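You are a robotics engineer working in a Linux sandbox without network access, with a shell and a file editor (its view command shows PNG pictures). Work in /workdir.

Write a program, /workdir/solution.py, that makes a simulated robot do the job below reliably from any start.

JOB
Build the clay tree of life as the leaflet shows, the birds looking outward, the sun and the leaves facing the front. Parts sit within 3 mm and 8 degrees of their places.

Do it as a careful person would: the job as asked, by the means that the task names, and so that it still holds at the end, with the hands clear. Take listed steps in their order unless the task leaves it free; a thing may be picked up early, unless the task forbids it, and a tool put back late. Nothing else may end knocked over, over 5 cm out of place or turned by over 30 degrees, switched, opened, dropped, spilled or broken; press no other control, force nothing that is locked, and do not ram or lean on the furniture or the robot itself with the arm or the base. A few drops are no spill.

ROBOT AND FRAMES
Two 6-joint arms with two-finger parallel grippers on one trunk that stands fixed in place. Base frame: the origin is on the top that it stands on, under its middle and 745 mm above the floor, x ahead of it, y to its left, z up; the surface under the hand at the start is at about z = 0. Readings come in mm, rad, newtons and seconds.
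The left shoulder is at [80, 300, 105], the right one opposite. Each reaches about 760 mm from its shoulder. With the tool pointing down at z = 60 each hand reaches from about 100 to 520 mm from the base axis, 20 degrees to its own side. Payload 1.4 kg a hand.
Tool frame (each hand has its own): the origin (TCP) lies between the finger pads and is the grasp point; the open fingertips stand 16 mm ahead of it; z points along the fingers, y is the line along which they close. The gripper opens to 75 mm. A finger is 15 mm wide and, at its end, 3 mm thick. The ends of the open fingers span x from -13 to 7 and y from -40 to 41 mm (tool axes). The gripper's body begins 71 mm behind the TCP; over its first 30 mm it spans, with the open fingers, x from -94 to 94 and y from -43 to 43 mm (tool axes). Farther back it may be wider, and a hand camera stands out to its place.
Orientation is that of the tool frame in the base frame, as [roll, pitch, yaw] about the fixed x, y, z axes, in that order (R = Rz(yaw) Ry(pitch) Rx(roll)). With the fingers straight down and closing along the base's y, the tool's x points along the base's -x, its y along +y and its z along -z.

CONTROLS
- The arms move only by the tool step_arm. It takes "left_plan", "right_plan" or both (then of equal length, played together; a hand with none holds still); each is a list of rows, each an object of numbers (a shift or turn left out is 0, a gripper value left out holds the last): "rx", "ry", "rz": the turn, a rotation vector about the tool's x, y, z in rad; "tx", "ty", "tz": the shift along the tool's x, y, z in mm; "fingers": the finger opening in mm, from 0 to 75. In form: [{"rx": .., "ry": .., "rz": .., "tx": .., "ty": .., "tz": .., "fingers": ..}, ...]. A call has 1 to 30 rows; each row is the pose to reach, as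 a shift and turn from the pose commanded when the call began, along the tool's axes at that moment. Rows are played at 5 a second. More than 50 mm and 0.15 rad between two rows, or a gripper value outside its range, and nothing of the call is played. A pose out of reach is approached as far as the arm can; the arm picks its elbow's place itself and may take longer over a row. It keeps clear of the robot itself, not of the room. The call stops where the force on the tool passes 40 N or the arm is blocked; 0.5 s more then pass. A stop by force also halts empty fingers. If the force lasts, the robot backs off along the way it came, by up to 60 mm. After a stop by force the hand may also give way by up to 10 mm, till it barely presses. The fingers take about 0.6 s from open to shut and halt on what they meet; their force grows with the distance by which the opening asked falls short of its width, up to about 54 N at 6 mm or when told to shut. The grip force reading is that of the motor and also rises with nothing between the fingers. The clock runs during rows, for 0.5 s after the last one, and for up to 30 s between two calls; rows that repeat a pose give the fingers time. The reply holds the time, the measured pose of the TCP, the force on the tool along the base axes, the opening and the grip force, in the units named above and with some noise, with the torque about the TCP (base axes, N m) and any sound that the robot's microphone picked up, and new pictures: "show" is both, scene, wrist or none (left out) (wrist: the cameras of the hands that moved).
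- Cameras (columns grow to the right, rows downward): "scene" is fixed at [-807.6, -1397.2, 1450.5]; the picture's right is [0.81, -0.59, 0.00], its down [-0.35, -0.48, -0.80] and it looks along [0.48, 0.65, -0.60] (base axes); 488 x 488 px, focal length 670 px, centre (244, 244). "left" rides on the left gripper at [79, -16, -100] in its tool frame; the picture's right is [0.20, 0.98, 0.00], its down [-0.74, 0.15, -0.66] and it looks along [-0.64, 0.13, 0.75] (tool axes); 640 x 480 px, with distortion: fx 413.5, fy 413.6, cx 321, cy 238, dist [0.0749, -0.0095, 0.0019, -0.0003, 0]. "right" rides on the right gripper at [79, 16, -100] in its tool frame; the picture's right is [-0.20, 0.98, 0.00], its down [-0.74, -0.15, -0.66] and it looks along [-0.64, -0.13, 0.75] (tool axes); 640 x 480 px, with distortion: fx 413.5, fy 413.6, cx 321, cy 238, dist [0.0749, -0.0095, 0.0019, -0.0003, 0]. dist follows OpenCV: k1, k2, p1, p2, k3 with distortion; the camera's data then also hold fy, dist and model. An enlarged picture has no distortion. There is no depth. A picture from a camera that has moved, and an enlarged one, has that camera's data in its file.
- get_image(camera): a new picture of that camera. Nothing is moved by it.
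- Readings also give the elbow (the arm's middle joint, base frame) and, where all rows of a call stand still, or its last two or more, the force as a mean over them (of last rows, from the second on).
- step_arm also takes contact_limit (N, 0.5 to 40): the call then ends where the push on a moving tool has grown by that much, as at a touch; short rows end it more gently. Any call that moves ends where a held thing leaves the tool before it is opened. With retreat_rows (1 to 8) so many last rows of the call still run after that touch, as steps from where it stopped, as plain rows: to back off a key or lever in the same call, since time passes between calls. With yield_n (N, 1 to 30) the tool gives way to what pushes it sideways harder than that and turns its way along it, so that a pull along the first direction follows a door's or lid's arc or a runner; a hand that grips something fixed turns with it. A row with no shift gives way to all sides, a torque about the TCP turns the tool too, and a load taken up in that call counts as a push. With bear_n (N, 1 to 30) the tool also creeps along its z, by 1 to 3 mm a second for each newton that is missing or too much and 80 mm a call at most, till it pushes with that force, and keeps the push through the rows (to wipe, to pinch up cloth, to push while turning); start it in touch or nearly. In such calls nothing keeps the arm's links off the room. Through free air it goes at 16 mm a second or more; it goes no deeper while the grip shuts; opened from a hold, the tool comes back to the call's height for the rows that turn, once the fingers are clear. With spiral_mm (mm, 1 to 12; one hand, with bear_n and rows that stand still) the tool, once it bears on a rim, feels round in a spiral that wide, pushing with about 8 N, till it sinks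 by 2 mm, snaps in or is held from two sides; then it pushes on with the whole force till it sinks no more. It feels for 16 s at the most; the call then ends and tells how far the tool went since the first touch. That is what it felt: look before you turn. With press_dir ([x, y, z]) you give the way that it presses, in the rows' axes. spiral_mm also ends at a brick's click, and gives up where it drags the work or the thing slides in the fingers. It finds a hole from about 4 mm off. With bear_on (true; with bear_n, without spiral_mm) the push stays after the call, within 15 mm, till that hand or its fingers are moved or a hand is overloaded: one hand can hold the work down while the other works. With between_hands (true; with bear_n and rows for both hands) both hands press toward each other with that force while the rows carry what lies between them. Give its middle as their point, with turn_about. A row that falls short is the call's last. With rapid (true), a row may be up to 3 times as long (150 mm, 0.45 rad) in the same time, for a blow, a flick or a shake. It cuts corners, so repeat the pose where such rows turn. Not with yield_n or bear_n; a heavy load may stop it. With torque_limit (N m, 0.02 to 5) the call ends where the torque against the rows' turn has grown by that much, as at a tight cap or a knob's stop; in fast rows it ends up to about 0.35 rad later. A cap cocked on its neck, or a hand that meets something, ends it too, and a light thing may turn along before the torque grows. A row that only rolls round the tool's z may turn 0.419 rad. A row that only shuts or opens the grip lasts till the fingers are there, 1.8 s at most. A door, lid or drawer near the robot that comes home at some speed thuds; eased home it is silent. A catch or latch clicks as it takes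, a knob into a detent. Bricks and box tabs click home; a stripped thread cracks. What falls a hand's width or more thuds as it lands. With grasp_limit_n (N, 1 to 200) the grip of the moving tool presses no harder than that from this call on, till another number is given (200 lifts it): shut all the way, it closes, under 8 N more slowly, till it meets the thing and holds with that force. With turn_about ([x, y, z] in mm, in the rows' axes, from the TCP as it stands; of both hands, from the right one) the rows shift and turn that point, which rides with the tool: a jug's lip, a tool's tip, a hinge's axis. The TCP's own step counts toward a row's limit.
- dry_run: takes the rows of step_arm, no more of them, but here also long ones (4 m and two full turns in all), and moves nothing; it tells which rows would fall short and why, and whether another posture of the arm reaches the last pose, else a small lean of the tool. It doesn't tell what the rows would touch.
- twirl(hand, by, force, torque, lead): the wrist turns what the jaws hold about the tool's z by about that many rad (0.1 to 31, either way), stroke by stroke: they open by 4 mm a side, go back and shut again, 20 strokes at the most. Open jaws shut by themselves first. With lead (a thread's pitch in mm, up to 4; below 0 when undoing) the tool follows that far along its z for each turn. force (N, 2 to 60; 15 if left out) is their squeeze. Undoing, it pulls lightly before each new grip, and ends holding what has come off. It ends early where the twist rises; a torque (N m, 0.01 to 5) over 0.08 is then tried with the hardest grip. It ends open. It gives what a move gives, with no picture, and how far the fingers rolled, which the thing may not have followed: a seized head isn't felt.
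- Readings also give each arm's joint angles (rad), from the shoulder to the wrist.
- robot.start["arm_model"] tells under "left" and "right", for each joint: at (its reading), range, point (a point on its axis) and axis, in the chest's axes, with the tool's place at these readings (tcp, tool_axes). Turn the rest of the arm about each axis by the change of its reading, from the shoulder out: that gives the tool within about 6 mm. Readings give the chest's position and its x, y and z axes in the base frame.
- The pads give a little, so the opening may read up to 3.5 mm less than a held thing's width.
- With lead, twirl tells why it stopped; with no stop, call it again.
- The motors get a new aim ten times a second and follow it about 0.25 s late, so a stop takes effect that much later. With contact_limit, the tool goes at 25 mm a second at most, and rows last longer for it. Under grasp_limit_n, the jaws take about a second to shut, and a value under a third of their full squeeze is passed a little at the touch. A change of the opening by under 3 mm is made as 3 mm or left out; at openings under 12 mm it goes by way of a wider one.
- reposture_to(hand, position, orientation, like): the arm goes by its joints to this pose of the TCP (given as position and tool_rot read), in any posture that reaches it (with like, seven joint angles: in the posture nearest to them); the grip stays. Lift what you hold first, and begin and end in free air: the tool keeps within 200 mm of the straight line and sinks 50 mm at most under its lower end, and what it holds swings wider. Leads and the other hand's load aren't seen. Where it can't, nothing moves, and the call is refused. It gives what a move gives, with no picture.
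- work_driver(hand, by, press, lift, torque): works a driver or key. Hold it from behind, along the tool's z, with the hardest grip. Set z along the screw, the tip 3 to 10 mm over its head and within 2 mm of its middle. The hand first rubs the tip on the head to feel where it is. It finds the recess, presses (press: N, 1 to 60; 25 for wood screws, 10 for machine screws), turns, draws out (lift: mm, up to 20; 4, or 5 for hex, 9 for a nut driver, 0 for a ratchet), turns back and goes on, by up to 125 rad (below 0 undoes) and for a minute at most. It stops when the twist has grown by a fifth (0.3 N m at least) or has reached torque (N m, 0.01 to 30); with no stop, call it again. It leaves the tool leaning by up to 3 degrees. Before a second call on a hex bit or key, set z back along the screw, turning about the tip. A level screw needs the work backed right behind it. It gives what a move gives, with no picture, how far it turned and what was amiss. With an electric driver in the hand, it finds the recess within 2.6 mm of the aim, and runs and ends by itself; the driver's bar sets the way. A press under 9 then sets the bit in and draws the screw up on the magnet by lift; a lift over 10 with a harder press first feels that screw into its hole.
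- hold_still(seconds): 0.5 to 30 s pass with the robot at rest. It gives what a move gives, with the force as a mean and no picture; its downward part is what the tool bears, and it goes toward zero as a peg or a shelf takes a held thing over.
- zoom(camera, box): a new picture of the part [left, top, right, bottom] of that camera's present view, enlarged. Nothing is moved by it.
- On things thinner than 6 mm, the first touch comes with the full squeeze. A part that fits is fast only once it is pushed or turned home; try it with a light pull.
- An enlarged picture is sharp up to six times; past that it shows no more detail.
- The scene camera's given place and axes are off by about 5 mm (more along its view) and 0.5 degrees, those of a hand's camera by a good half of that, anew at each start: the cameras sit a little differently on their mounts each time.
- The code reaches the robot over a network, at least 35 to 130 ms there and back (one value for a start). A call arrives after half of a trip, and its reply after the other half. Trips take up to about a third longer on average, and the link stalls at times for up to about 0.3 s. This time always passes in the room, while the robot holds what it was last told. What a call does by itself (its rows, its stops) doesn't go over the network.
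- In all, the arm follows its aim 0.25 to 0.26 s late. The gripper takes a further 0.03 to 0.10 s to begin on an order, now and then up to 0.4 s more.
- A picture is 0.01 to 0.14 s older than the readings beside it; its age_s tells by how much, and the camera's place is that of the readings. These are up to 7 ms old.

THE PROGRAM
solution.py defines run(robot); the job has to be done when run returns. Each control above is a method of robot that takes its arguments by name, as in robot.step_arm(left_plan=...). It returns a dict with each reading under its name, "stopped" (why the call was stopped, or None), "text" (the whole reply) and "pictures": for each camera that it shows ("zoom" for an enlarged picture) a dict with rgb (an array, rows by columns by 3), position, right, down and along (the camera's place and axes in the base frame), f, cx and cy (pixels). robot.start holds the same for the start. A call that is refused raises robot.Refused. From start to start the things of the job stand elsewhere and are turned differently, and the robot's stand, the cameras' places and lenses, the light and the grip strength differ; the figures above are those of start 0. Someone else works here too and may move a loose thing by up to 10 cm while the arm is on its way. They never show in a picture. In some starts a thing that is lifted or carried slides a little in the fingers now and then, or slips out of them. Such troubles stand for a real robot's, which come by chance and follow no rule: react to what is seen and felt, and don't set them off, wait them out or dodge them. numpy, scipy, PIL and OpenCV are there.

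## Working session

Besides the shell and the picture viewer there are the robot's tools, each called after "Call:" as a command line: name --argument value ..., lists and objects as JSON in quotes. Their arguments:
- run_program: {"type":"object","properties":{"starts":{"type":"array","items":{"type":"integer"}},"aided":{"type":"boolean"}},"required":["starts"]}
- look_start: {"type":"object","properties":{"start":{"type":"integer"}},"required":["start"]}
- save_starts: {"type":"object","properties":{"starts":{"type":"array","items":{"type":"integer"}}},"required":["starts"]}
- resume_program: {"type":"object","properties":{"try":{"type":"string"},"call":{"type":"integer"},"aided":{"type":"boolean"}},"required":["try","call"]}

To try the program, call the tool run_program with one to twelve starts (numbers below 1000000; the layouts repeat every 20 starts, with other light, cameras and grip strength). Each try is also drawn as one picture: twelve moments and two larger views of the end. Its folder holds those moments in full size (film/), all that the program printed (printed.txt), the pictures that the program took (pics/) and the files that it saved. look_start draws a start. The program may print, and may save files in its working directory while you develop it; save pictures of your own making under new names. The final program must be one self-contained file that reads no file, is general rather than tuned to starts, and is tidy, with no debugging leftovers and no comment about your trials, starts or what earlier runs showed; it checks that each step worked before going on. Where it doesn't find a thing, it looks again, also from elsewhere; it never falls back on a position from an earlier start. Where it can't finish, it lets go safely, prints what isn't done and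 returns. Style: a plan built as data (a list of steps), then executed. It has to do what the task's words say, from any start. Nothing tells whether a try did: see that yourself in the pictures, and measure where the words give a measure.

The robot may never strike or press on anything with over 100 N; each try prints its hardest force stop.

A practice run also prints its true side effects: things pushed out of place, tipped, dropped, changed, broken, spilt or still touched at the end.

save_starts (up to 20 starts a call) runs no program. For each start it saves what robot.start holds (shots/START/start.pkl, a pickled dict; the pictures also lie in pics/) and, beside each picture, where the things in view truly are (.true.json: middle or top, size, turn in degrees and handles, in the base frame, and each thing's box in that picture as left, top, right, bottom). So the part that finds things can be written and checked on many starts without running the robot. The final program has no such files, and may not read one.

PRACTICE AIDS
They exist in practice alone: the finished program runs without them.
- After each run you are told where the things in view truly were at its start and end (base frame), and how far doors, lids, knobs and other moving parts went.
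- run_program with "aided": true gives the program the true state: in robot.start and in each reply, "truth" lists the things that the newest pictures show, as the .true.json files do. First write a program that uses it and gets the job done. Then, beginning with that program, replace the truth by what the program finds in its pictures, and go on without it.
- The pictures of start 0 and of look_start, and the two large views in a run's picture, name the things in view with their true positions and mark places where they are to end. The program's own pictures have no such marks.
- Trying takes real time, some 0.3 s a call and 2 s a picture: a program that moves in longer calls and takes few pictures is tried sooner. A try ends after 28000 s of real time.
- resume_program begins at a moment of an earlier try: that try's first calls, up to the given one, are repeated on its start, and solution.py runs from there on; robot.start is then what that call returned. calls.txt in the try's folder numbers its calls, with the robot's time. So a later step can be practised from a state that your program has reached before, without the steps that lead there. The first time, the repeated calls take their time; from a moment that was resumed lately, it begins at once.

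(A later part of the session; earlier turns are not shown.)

```bash
cd /workdir && cat src/f_room.py src/g_plan.py src/h_carry.py
```

```text
# --------------------------------------------------------------------------- what is where, and ways round it

CLUTTER = 115.0     # mm to which things beside the work may reach


def arm_spheres(arm, postures, gap):
    """Centres (postures x spheres x 3) and radii of spheres that fill an arm; its base and upper arm come first."""
    tool, pivots, _ = arm.chain.forward(postures)
    weights = np.vstack([np.linspace(np.eye(6)[a], np.eye(6)[a + 1], n, endpoint=False)
                         for a, n in ((0, 2), (1, 6), (2, 6), (3, 2), (4, 1))])
    hand = hand_spheres(round(gap), arm.sign)
    if arm.held:
        hand = np.r_[hand, np.insert(arm.held.place(thinned(arm.held.shape.cloud, 9)), 3, 1, axis=1)]
    centres = np.concatenate([weights @ pivots, tool(hand[:, :3])], 1)
    return arm.calibration.base(centres), np.r_[[55] * 2, [42] * 6, [38] * 6, [42] * 3, hand[:, 3]]


class Thing:
    """A part, a rack or the trunk. Its place counts from its carrier: another thing, a hand, or else the mat."""

    def __init__(self, kind, place):
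        self.kind, self.place, self.carrier, self.seat = kind, place, None, None

    @property
    def shape(self):
        return SHAPES[self.kind]

    @property
    def pose(self):
        return self.carrier.pose * self.place if self.carrier else self.place

    def put(self, pose, carrier=None):
        self.carrier, self.place = carrier, carrier.pose.inverse() * pose if carrier else pose

    @property
    def cloud(self):
        return self.pose(self.shape.cloud)

    def box(self, margin):
        """The corners of a box round it."""
        return self.pose(list(product(*zip(self.shape.points.min(0) - margin, self.shape.points.max(0) + margin))))


class Room:
    """The things on the mat and round it, and the arms among them."""

    def __init__(self, arms):
        self.arms, self.things, self.racks, self.mat = arms, [], [], Thing('mat', Pose())
        self.floor = 175.0                            # the hands stay this high while the things' places are unknown
        self.area = np.array([[0, -500], [420, 500]])  # round it the leaflet leans and other things may stand
        self.chance = np.random.default_rng(0)

    def other(self, arm):
        return self.arms[arm is self.arms[0]]

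    def obstacles(self, *without):
        standing = [t.cloud for t in self.things + self.racks if t not in without and t.carrier not in self.arms]
        return cKDTree(np.vstack(standing + [-1e3 * Z]), balanced_tree=False)

    def screens(self, *without):
        """Everything that may hide something from a camera, as (shape, pose)."""
        hands = [(hand_shape(round(arm.gap), arm.sign), arm.pose) for arm in self.arms if arm not in without]
        return hands + [(t.shape, t.pose) for t in self.things + self.racks if t not in without]

    def clearance(self, arm, postures, obstacles, gap, company=True, sink=0):
        """How near an arm and what it holds come to anything at each posture.

        Without company the other arm doesn't count, and the mat counts as lower by sink.
        """
        postures = np.atleast_2d(postures)
        centres, radii = arm_spheres(arm, postures, gap)
        own = length(centres[:, 17:, None] - centres[:, None, :6]) - radii[17:, None] - radii[:6]
        free = own.min((1, 2)) - 15
        if company:
            other = self.other(arm)
            theirs, their_radii = arm_spheres(other, other.posture[None], other.gap)
            apart = (cdist(centres.reshape(-1, 3), theirs[0]) - their_radii).min(1).reshape(len(postures), -1)
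            free = np.minimum(free, (apart - radii).min(1) - 25)
        centres, radii = centres[:, 5:], radii[5:]
        near = obstacles.query(centres, distance_upper_bound=110)[0]
        x, y, z = np.moveaxis(centres, -1, 0)
        behind = .4 * z - .92 * (x - self.area[1, 0])
        beside = np.maximum(np.minimum(y - self.area[0, 1], self.area[1, 1] - y), z - CLUTTER)
        near[:, 3:] = np.min([near, z - self.floor + sink, behind, beside], 0)[:, 3:]
        return np.minimum(free, (near - radii).min(1))

    def way(self, arm, goal, gap, company=True):
        """Postures that lead to a goal well clear of everything, or None."""
        start, obstacles = arm.posture, self.obstacles()
        ends = np.minimum(self.clearance(arm, [start, goal], obstacles, gap, company) - 2, 25)

        def raised(posture, by):
            return np.clip(posture - np.array([0, 1.2, .3, 0, 0, 0]) * by / 500, arm.chain.low + .1, arm.chain.high)

        routes = [[start, raised(start, a), raised(goal, b), goal] for a, b in product((0, 30, 70, 130, 200), repeat=2)]
        routes.sort(key=lambda route: np.abs(np.diff(route, axis=0)).max(1).sum())
        for _ in range(120):
            middle = start + (goal - start) * self.chance.uniform(.2, .8, 6) + self.chance.normal(0, .25, 6)
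            middle = np.clip(raised(middle, 120), arm.chain.low + .1, arm.chain.high - .1)
            routes.append([start, raised(start, self.chance.uniform(0, 100)), middle,
                           raised(goal, self.chance.uniform(0, 100)), goal])
        best, fallback = .15, None
        for number, route in enumerate(routes):
            postures = np.vstack([start] + [arm.between(a, b) for a, b in zip(route, route[1:])])
            gone = np.r_[0, np.cumsum(length(np.diff(arm.tool_at(postures).p, axis=0)))]
            free = self.clearance(arm, postures, obstacles, gap, company)
            # How fast the room round the arm must grow, from one end or the other, for each posture to be allowed.
            rates = [(free - end) / (away + 1e-6) * np.where(free < 0, .25, 1)
                     for end, away in zip(ends, (gone, gone[-1] - gone))]
            rate = np.where(free < 25, np.maximum(*rates), 1).min()
            if rate > best:
                best, fallback = rate, postures[1:]
            if fallback is not None and (best > .45 or number >= 24):
                break
        return fallback

    def try_travel(self, arm, goal, fingers=OPEN):
        """Take an arm to a posture, if need be after getting the other one out of its way. False if no way is free."""
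        gap = max(arm.gap, fingers or 0)
        way = self.way(arm, goal, gap)
        if way is None and self.way(arm, goal, gap, company=False) is not None:
            self.park(self.other(arm))
            way = self.way(arm, goal, gap)
        if way is not None:
            arm.sweep(way, fingers)
        return way is not None

    def travel(self, arm, goal, fingers=None):
        if not self.try_travel(arm, goal, fingers):
            raise Setback(f'the {arm.side} arm finds no free way')

    def park(self, arm):
        """Fold an arm up high on its own side."""
        obstacles = self.obstacles()
        for swing, lean in product((.25, .6, 0, -.3), (-.35, -.6)):
            goal = np.array([swing * arm.sign * arm.chain.axes[0, 2], lean, 1.55, 1.25, np.pi / 2, 0])
            way = self.way(arm, goal, arm.gap) if self.clearance(arm, goal, obstacles, OPEN)[0] > 25 else None
            if way is not None:
                return arm.sweep(way)
        raise Setback(f'the {arm.side} arm cannot be put out of the way')

    def tour(self, arm, spots, need, count):
        """Take a camera to high places, each chosen to show the spots that most need it; need is used up."""
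        postures = self.chance.uniform([-.6, -.7, .8, 1.0, 1.0, -1.9], [1.2, .7, 2.0, 1.46, 2.14, 1.9], (2500, 6))
        postures[:, 0] *= -arm.sign * arm.chain.axes[0, 2]
        postures = postures[arm.tool_at(postures).p[:, 2] > 190]
        postures = postures[self.clearance(arm, postures, self.obstacles(), OPEN) > 22]
        cameras = arm.tool_at(postures) * arm.calibration.mount
        local = cameras.inverse()(spots)
        column, row = (local[..., k] / np.maximum(local[..., 2], 1) for k in (0, 1))
        free = (row > -.52) & (np.abs(column) < np.interp(row, (-.24, -.05, .3, .31), (.7, .2, .2, -1)))
        worth = free * np.minimum((330 / length(local)) ** 2 * cameras.p[:, 2:] / length(local), .7)
        for _ in range(count):
            k = np.argmax(worth @ need * (1 - .06 * np.abs(postures - arm.posture).max(1)))
            if self.try_travel(arm, postures[k]):
                need *= 1 - worth[k]
                yield arm.look()
            worth[k] = 0

    def view(self, arm, target, distances, cost, avoid=()):
        """Take a hand's camera to where it sees a point best; cost rates the lines of sight. False if none will do.

        avoid lists postures of the other arm that must stay free and must not block the view.
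        """
        yaw, pitch, roll, row, distance = combinations(range(-180, 180, 15), range(-10, 60, 10), (-25, 0, 25),
                                                       (-.45, -.2, .05), distances)
        turns, mount = hand_turn(yaw, pitch, roll), arm.calibration.mount
        sight = rotated(turns @ mount.R, unit(np.outer(row, Y) + Z)) * distance[:, None]
        postures, miss = arm.solve(Pose(target - sight - turns @ mount.p, turns))
        rating = cost(sight) + np.abs(roll) / 100 + .3 * np.abs(postures - arm.posture).max(1)
        obstacles, other = self.obstacles(), self.other(arm)
        theirs, their_radii = arm_spheres(other, np.reshape(avoid, (-1, 6)) if len(avoid) else other.posture[None],
                                          other.gap)
        theirs, their_radii = theirs.reshape(-1, 3), np.tile(their_radii, len(theirs))

        def fits(k):
            line = target - np.outer(np.arange(35, distance[k] - 40, 5), unit(sight[k]))
            centres, radii = arm_spheres(arm, postures[k][None], OPEN)
            return (obstacles.query(line)[0].min() > 7 and (cdist(line, theirs) - their_radii).min() > 7
                    and self.clearance(arm, postures[k], obstacles, OPEN, company=False)[0] > 20
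                    and (cdist(centres[0], theirs) - their_radii - radii[:, None]).min() > 55)

        places = filter(fits, [k for k in np.argsort(rating) if miss[k] < 1][:800])
        return any(self.try_travel(arm, postures[k]) for k in islice(places, 6))


# --------------------------------------------------------------------------- the job as data

# A grip: the height on the part at which the fingers close, how far toward their tips that lies, the part's width
# there, and the ways that the fingers may point round the part's axis (0 closes along its y) and roll.
Grip = namedtuple('Grip', 'height depth width yaws rolls', defaults=[range(-180, 180, 15), (0,)])
# A kind of part: its main colour, the turns about its axis that leave it as it was, its peg's length, its grips.
Kind = namedtuple('Kind', 'colour spins peg grips')
ROUND, TWO_FACED, ONE_WAY = range(-180, 180, 15), (0, 180), (0,)
ACROSS_LIMBS = (-120, -105, -90, -75, -60, -50, 50, 60, 75, 90, 105, 120)
KINDS = {
    'trunk': Kind('clay', ONE_WAY, 0, []),
    'long bough': Kind('teal', TWO_FACED, 0, [Grip(15, 9, 37, ACROSS_LIMBS)]),
    'short bough': Kind('teal', TWO_FACED, 0, [Grip(15, 9, 37, ACROSS_LIMBS)]),
    'bead': Kind('purple', ROUND, 0, [Grip(20, 2, 40)]),
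    'sun': Kind('gold', ONE_WAY, 0, [Grip(47, 0, 12, (-90, 90))]),
    'bird': Kind('blue', ONE_WAY, 14, [Grip(17, 3, 21, (-90, 90), (0, -6, 6))]),
    'pink flower': Kind('pink', ROUND, 14, [Grip(21, 3, 33)]),
    'yellow flower': Kind('yellow', ROUND, 14, [Grip(21, 3, 33)]),
    'holder': Kind('orange', ROUND, 14, [Grip(19.5, 10, 24.5)]),
    'pear': Kind('lime', ROUND, 14, [Grip(15, 6, 24)]),
    'apple': Kind('red', ROUND, 14, [Grip(15.5, 5, 25.5)]),
    'leaf': Kind('green', ONE_WAY, 14, [Grip(18.5, 3, 22, (0, 180)), Grip(23, 3, 8, (-90, 90))]),
    'candle': Kind('white', ROUND, 0, [Grip(48, 0, 14)]),
}

# A step of the leaflet: which part goes onto which, where its origin ends in that one's frame (x to the back, y to
# the left), the height of the hole's mouth or the post's top in that frame, and the part's turn (a bird's beak
# points along -y).
Step = namedtuple('Step', 'name kind onto at mouth yaw', defaults=[0])
PLAN = [
    Step('pear', 'pear', 'trunk', (-34, 40, 20), 22),
    Step('apple', 'apple', 'trunk', (-34, -40, 20), 22),
    Step('long bough', 'long bough', 'trunk', (0, 0, 60), 162),
    Step('left leaf', 'leaf', 'long bough', (0, 55, 22), 22),
    Step('right leaf', 'leaf', 'long bough', (0, -55, 22), 22),
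    Step('left pink flower', 'pink flower', 'long bough', (0, 100, 32), 32),
    Step('right pink flower', 'pink flower', 'long bough', (0, -100, 32), 32),
    Step('left holder', 'holder', 'long bough', (0, 148, 52), 52),
    Step('right holder', 'holder', 'long bough', (0, -148, 52), 52),
    Step('bead', 'bead', 'trunk', (0, 0, 82), 162),
    Step('short bough', 'short bough', 'trunk', (0, 0, 122), 162),
    Step('sun', 'sun', 'trunk', (0, 0, 144), 162),
    Step('left yellow flower', 'yellow flower', 'short bough', (0, 50, 28), 28),
    Step('right yellow flower', 'yellow flower', 'short bough', (0, -50, 28), 28),
    Step('left bird', 'bird', 'short bough', (0, 94, 46), 46, 180),
    Step('right bird', 'bird', 'short bough', (0, -94, 46), 46),
    Step('left candle', 'candle', 'left holder', (0, 0, 9), 22),
    Step('right candle', 'candle', 'right holder', (0, 0, 9), 22),
]


# --------------------------------------------------------------------------- choosing how to carry a part

BACK_OFF = 48.0     # mm along the fingers between a grip and where the hand starts for it
HOVER = 12.0        # mm over a hole or a post at which a part arrives
SLACK = 14.0        # mm by which the fingers open wider than a part
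DROP = 1.0          # mm over its seat at which a part is let go
LIFT = 28.0         # mm that free a part from a rack's hole or stub

# How a part is carried: how hard that is, the part, the arm, the tool's pose in the part's frame, the part's width
# there, and the arm's postures before it takes the part and over the seat.
Carry = namedtuple('Carry', 'cost thing arm grasp width start arrival')


class Seat:
    """Where a part is to end: its pose in its support's frame, and how far above that it begins to engage."""

    def __init__(self, support, place, rise, peg):
        self.support, self.place, self.rise = support, place, rise
        self.mouth = place.p + (rise - peg) * Z

    def pose(self, height=0.0):
        return self.support.pose * self.place.shifted(height * Z)


def along_fingers(tool, by):
    return tool.shifted(by * tool.up)


@lru_cache(None)
def grasps_of(grip, spins):
    """The tool's poses in a part's frame for a grip, how awkward each is, and which two of them are as good as one."""
    yaw, pitch, roll = combinations(grip.yaws, range(0, 85, 5), grip.rolls)
    turns = hand_turn(yaw, pitch, roll)
    spin = wrap(yaw - yaw[:, None], 360)
    alike = (pitch == pitch[:, None]) & (roll == roll[:, None]) & np.isin(spin, wrap(np.array(spins), 360))
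    awkward = np.abs(pitch - 25) / 25 + np.maximum(20 - pitch, 0) / 12 + np.abs(roll) / 10
    return Pose(grip.height * Z - turns @ [-1, 0, grip.depth], turns), awkward, alike


def efforts(room, arm, pose, grasps, width, rise, cloud):
    """How hard it is to take or leave a part at a pose with each of some grasps (inf: it can't be done).

    Also gives the postures with the hand drawn back along its fingers, and with the part lifted by rise.
    What the part stands on may be nearly touched, the rest of the cloud needs more room.
    """
    tools, under = pose * grasps, length(cloud - pose.p) < 24
    surroundings = [cKDTree(np.vstack([points, -1e3 * Z]), balanced_tree=False) for points in (cloud[~under], cloud[under])]
    postures, miss = zip(*(arm.solve(goal) for goal in (along_fingers(tools, -BACK_OFF), tools, tools.shifted(rise * Z))))
    back, at, lifted = postures = np.array(postures)
    margin = np.minimum(postures - arm.chain.low, arm.chain.high - postures).min((0, 2))
    cost = 12 * np.maximum(.2 - margin, 0) + 2 * (np.maximum(at[:, 1] - .8, 0) + np.maximum(.9 - at[:, 2], 0))
    cost[np.max(miss, 0) > .3] = np.inf
    stations = [(back, share, min(width + SLACK, OPEN)) for share in (0, .3, .65, 1)]
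    stations += [(lifted, share, width) for share in np.linspace(0, 1, int(rise / 15) + 2)]
    for obstacles, least, enough, sink in zip(surroundings, (2.5, .5), (14, 5), (12, 0)):
        free = np.full(len(cost), np.inf)
        for end, share, gap in stations:
            k = np.flatnonzero((cost < np.inf) & (free > least))
            if len(k):
                free[k] = np.minimum(free[k], room.clearance(arm, at[k] + share * (end[k] - at[k]), obstacles, gap,
                                                             company=False, sink=sink))
        cost += np.where(free > least, 2.5 * np.maximum(1 - free / enough, 0), np.inf)
    return cost, back, lifted


def plan_carry(room, thing, start, seat):
    """The arm and grip that can best take a part from a pose to a seat."""
    kind, obstacles, best = KINDS[thing.kind], room.obstacles(thing), Carry(np.inf, thing, *[None] * 5)
    for arm, grip in product(room.arms, kind.grips):
        grasps, awkward, alike = grasps_of(grip, kind.spins)
        lift = thing.seat.rise + HOVER if thing.seat else LIFT
        taking, before, _ = efforts(room, arm, start, grasps, grip.width, lift, obstacles.data)
        if (taking + awkward).min() >= best.cost:
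            continue
        giving, _, over = efforts(room, arm, seat.pose(DROP), grasps, grip.width, seat.rise + HOVER, obstacles.data)
        cameras = (seat.pose(seat.rise) * grasps)(arm.calibration.mount.p)
        sight = np.linspace(seat.support.pose(seat.mouth), cameras, 24)[6:]
        giving += 2 * (obstacles.query(sight, distance_upper_bound=4)[0].min(0) < 4)
        cost = np.where(alike, (taking + awkward)[:, None] + giving + .3 * np.abs(before[:, None] - over).max(2), np.inf)
        cost += length(seat.pose().p - start.p) / 120
        a, b = np.unravel_index(cost.argmin(), cost.shape)
        if cost[a, b] < best.cost:
            best = Carry(cost[a, b], thing, arm, grasps[a], grip.width, before[a], over[b])
    return best


def stops_for(room, thing):
    """Seats on which a part may stand for a while: empty holes of the racks, or else the bare mat."""
    kind, footprints = KINDS[thing.kind], cKDTree(room.obstacles(thing, *room.racks).data[:, :2])
    if kind.peg:
        places = [(rack, RACK_TOP * Z) for rack in room.racks
                  if rack.kind == 'peg rack' and footprints.query(rack.pose.p[:2])[0] > 30]
    else:
        footprints = cKDTree(room.obstacles(thing).data[:, :2])
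        spots = combinations(*(np.arange(low + 30, high - 30, 30) for low, high in zip(footprints.mins, footprints.maxes)), [0]).T
        places = [(room.mat, spot) for spot in spots if footprints.query(spot[:2])[0] > 45]
    places.sort(key=lambda place: length(place[0].pose(place[1]) - 280 * X))
    for (support, at), yaw in product(places, (0, 180)[:3 - min(len(kind.spins), 2)]):
        yield Seat(support, Pose(at, about(Z, yaw - support.pose.yaw)), kind.peg, kind.peg)


def plan_detour(room, thing, seat):
    """A place to set a part down, from which another grip or the other arm can take it on, and the carry there."""
    options = []
    for stop in islice(stops_for(room, thing), 40):
        onward = plan_carry(room, thing, stop.pose(), seat)
        carry = plan_carry(room, thing, thing.pose, stop) if onward.cost < np.inf else onward
        if carry.cost < np.inf:
            options.append((carry.cost + onward.cost, stop, carry))
        if len(options) == 5:
            break
    if not options:
        raise Setback(f'no grip brings the {thing.kind} to its place')
    return min(options, key=lambda option: option[0])[1:]
```

```bash
cd /workdir && cat src/j_work.py src/k_job.py
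```

```text
# --------------------------------------------------------------------------- taking and seating a part

GRIP_FORCE = 20.0     # N
SEEN = .25            # the least score of a fit in a close look
CUBE = combinations(*[(-1, 1)] * 3).T


class Lost(Setback):
    """A thing is not where it was thought to be."""


def best_fit(pictures, shape, guesses, spread, others, searches, focus=WHOLE):
    """The best fit from some guesses, searching ever wider until one is certain."""
    fits = []
    for search in searches:
        fits += [Fit(pictures, shape, guess, spread, others, search, focus) for guess in guesses]
        if max(fit.score for fit in fits) > CERTAIN:
            break
    return max(fits, key=lambda fit: fit.score)


def close_look(room, arm, thing, spread, guesses, search):
    """The fit of a thing in an enlarged picture from one hand."""
    picture = arm.look_at(thing.box(search + 4))
    return best_fit([picture], thing.shape, guesses, spread, room.screens(thing, arm), (search / 2, search))


def take(room, carry):
    """Grip a part and lift it clear."""
    arm, thing = carry.arm, carry.thing
    room.travel(arm, carry.start, min(carry.width + SLACK, OPEN))
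    grip = thing.pose * carry.grasp
    seen = close_look(room, arm, thing, (3, 3, .8, 1.5, 1.5, 4), petal_turns(thing.kind, thing.pose), 9)
    if seen.score < SEEN:
        raise Lost(f'the {thing.kind} is not where it was')
    middle = np.array([0, 0, carry.grasp.p[2]])
    grip = seen.pose * carry.grasp if KINDS[thing.kind].spins != ROUND else grip.shifted(seen.pose(middle) - thing.pose(middle))
    thing.put(seen.pose, thing.carrier)
    arm.settle(along_fingers(grip, -22), 3)
    arm.settle(grip, 1.6)
    arm.set_fingers(0, grasp_limit_n=GRIP_FORCE)
    if not -6 < arm.gap - carry.width < 4:
        raise Lost(f'the fingers did not close on the {thing.kind}')
    rise = (thing.seat.rise + HOVER if thing.seat else LIFT) * (thing.pose.up if thing.pose.tilt < 20 else Z)
    thing.put(thing.pose, arm)
    arm.held, thing.seat = thing, None
    arm.inch(arm.pose.shifted(rise), 2, learn=False)
    seen = close_look(room, arm, thing, (2, 2, 2, 3, 3, 3), [thing.pose], 6)
    if seen.score < SEEN:
        raise Lost(f'the {thing.kind} is not in the hand')
    thing.put(seen.pose, arm)


class Placing:
    """Brings the part in a hand onto a seat, while the other hand's camera watches from the side."""

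    def __init__(self, room, carry, seat):
        self.room, self.carry, self.seat = room, carry, seat
        self.arm, self.watcher, self.thing = carry.arm, room.other(carry.arm), carry.thing
        # For each arm: from where it takes itself to be, to where it is seen to be beside the seat.
        self.offsets = {self.arm: np.zeros(3), self.watcher: np.zeros(3)}

    @property
    def mouth(self):
        return self.seat.support.pose(self.seat.mouth)

    @property
    def tool(self):
        return self.arm.pose.shifted(self.offsets[self.arm])

    @property
    def standing(self):
        """The part's pose in the seat's frame."""
        return self.seat.pose().inverse() * self.tool * self.thing.place

    def aim(self, height):
        """The tool's pose that has the part at a height over the seat."""
        spins, spin = np.array(KINDS[self.thing.kind].spins), self.standing.yaw
        if len(spins) < 3:
            spin = spins[np.abs(wrap(spins - spin, 360)).argmin()]
        tool = self.seat.pose(height) * Pose(R=about(Z, spin)) * self.thing.place.inverse()
        return tool.shifted(-self.offsets[self.arm])

    def arrive(self):
        room, arm, arrival = self.room, self.arm, self.carry.arrival
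        own = unit((self.mouth - arm.tool_at(arrival)(arm.calibration.mount.p)) * [1, 1, 0])

        def cost(sight):
            slope = np.degrees(np.arcsin(-unit(sight)[:, 2]))
            return 4 * np.abs(unit(sight * [1, 1, 0]) @ own) ** 2 + np.abs(slope - 25) / 15 + length(sight) / 200

        low = arm.solve(self.aim(0), arrival)[0]
        stations = [arrival, low, arm.solve(along_fingers(self.aim(0), -BACK_OFF), low)[0]]
        for _ in range(3):
            if not room.view(self.watcher, self.mouth, (220, 280, 350, 430), cost, stations):
                room.park(self.watcher)
                continue
            post = self.watcher.posture
            if np.abs(arm.posture - arrival).max() > .1:
                room.travel(arm, arrival)
            if np.abs(self.watcher.posture - post).max() < .1:
                return
        raise Setback('the other hand finds no place to watch from')

    def pictures(self, height, searches):
        """A picture from each hand, its camera so placed that it sees the seat where that is thought to be."""
        support, pictures = self.seat.support, []
        focus = self.seat.mouth, 6 if support in self.room.racks else 45
        framed = np.r_[self.mouth + 24 * CUBE, self.seat.pose(height + 15).p + 24 * CUBE]
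        for arm, offset in self.offsets.items():
            picture = arm.look_at(framed - offset)
            seen = best_fit([picture.taken_from(picture.camera.shifted(offset))], support.shape, [support.pose],
                            (3, 3, 1.5, .4, .4, .4), self.room.screens(support, arm), searches, focus)
            if seen.score > SEEN:
                offset += self.mouth - seen.pose(self.seat.mouth)
                ray = self.mouth - picture.camera.p       # how far the seat is along it, a picture hardly tells
                offset -= ray * (offset @ (ray * [1, 1, 6])) / (ray @ (ray * [1, 1, 6]))
            elif searches[0]:
                raise Lost(f'the {support.kind} is not where it was')
            pictures.append(picture.taken_from(picture.camera.shifted(offset)))
        return pictures

    def find_part(self, pictures, guess, searches):
        hand = hand_shape(round(self.arm.gap), self.arm.sign), self.tool
        screens = self.room.screens(self.thing, *self.room.arms) + [hand]
        seen = best_fit(pictures, self.thing.shape, [guess], (3, 3, 3, 3, 3, 3), screens, searches)
        if seen.score < SEEN:
            raise Lost(f'the {self.thing.kind} is not to be seen at its seat')
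        return seen.pose

    def sight(self, *searches):
        """Measure the part in the hand against its seat."""
        pictures = self.pictures(self.standing.p[2], searches)
        self.thing.place = self.tool.inverse() * self.find_part(pictures, self.tool * self.thing.place, searches)

    def line_up(self):
        """Hold the part just over the mouth."""
        self.sight(5, 11)
        for within in (.9, 1.0, 1.2, 1.4):
            self.arm.settle(self.aim(self.seat.rise + 3), (.9, .9, 2))
            self.sight(0, 4)
            if length(self.standing.p[:2]) < within and self.standing.tilt < 1.5:
                return

    def enter(self):
        for _ in range(4):
            self.line_up()
            self.arm.inch(self.aim(self.seat.rise - 7), .9, learn=False)
            self.sight(0, 4)
            if self.standing.p[2] < self.seat.rise - 4 and length(self.standing.p[:2]) < 2:
                return
            self.arm.inch(self.aim(self.seat.rise + HOVER), learn=False)
        raise Setback(f'the {self.thing.kind} does not go onto its seat')

    def let_go(self):
        arm, thing, seat = self.arm, self.thing, self.seat
        arm.inch(self.aim(DROP), 2, learn=False)
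        spin = self.standing.yaw
        arm.release(min(self.carry.width + SLACK, OPEN))
        thing.seat = seat
        thing.put(seat.pose() * Pose(R=about(Z, spin)), seat.support)
        arm.inch(along_fingers(arm.pose, -BACK_OFF), 3.5, learn=False)

    def check(self):
        """Measure the part where it was left."""
        self.thing.put(self.find_part(self.pictures(0, (0, 4)), self.thing.pose, (0, 4)), self.seat.support)

    def run(self):
        self.arrive()
        if self.seat.rise:
            self.enter()
        self.let_go()
        if self.seat.rise:
            self.check()


# --------------------------------------------------------------------------- the whole job

class Job:
    def __init__(self, robot):
        self.room = Room([Arm(robot, side) for side in ('left', 'right')])
        self.built = {}

    def survey(self):
        """Find the trunk and every part that is not on the tree."""
        room, survey = self.room, Survey(self.room)
        for count in (12, 5, 5):
            survey.take(count)
            if 'trunk' not in self.built and not survey.match_frames():
                continue
            pictures = survey.pictures()
            volume = Volume(pictures)
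            place = find_trunk(pictures, volume)
            if not place:
                continue
            trunk = self.built.setdefault('trunk', Thing('trunk', place))
            trunk.put(Pose(place.p * [1, 1, 0], about(Z, place.yaw)))
            known = list(self.built.values()) + [arm.held for arm in room.arms if arm.held]
            wanted = Counter(step.kind for step in PLAN) - Counter(thing.kind for thing in known)
            loose = find_parts(pictures, volume, wanted, known)
            room.things = known + loose
            if len(loose) == wanted.total():
                break
        if not room.racks and room.things:
            room.racks, room.floor = racks_under(room.things), 0
            cloud = room.obstacles().data[:-1, :2]
            room.area = np.array([cloud.min(0), cloud.max(0) + [15, 0]])
            room.area[:, 1] = [volume.bare_until(room.area, side) for side in (0, 1)]

    def seat_of(self, step):
        peg = KINDS[step.kind].peg
        return Seat(self.built[step.onto], Pose(step.at, about(Z, step.yaw)), step.mouth - step.at[2] + peg, peg)

    def carry_out(self, step):
        room, seat = self.room, self.seat_of(step)
        loose = [t for t in room.things if t.kind == step.kind and t not in self.built.values()]
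        if not loose:
            raise Lost(f'no {step.kind} is to be seen')
        carry = min((plan_carry(room, thing, thing.pose, seat) for thing in loose), key=lambda carry: carry.cost)
        if carry.cost == np.inf:
            stop, carry = plan_detour(room, min(loose, key=lambda t: length(t.pose.p - seat.pose().p)), seat)
            take(room, carry)
            Placing(room, carry, stop).run()
            carry = plan_carry(room, carry.thing, carry.thing.pose, seat)
        take(room, carry)
        Placing(room, carry, seat).run()
        self.built[step.name] = carry.thing
```

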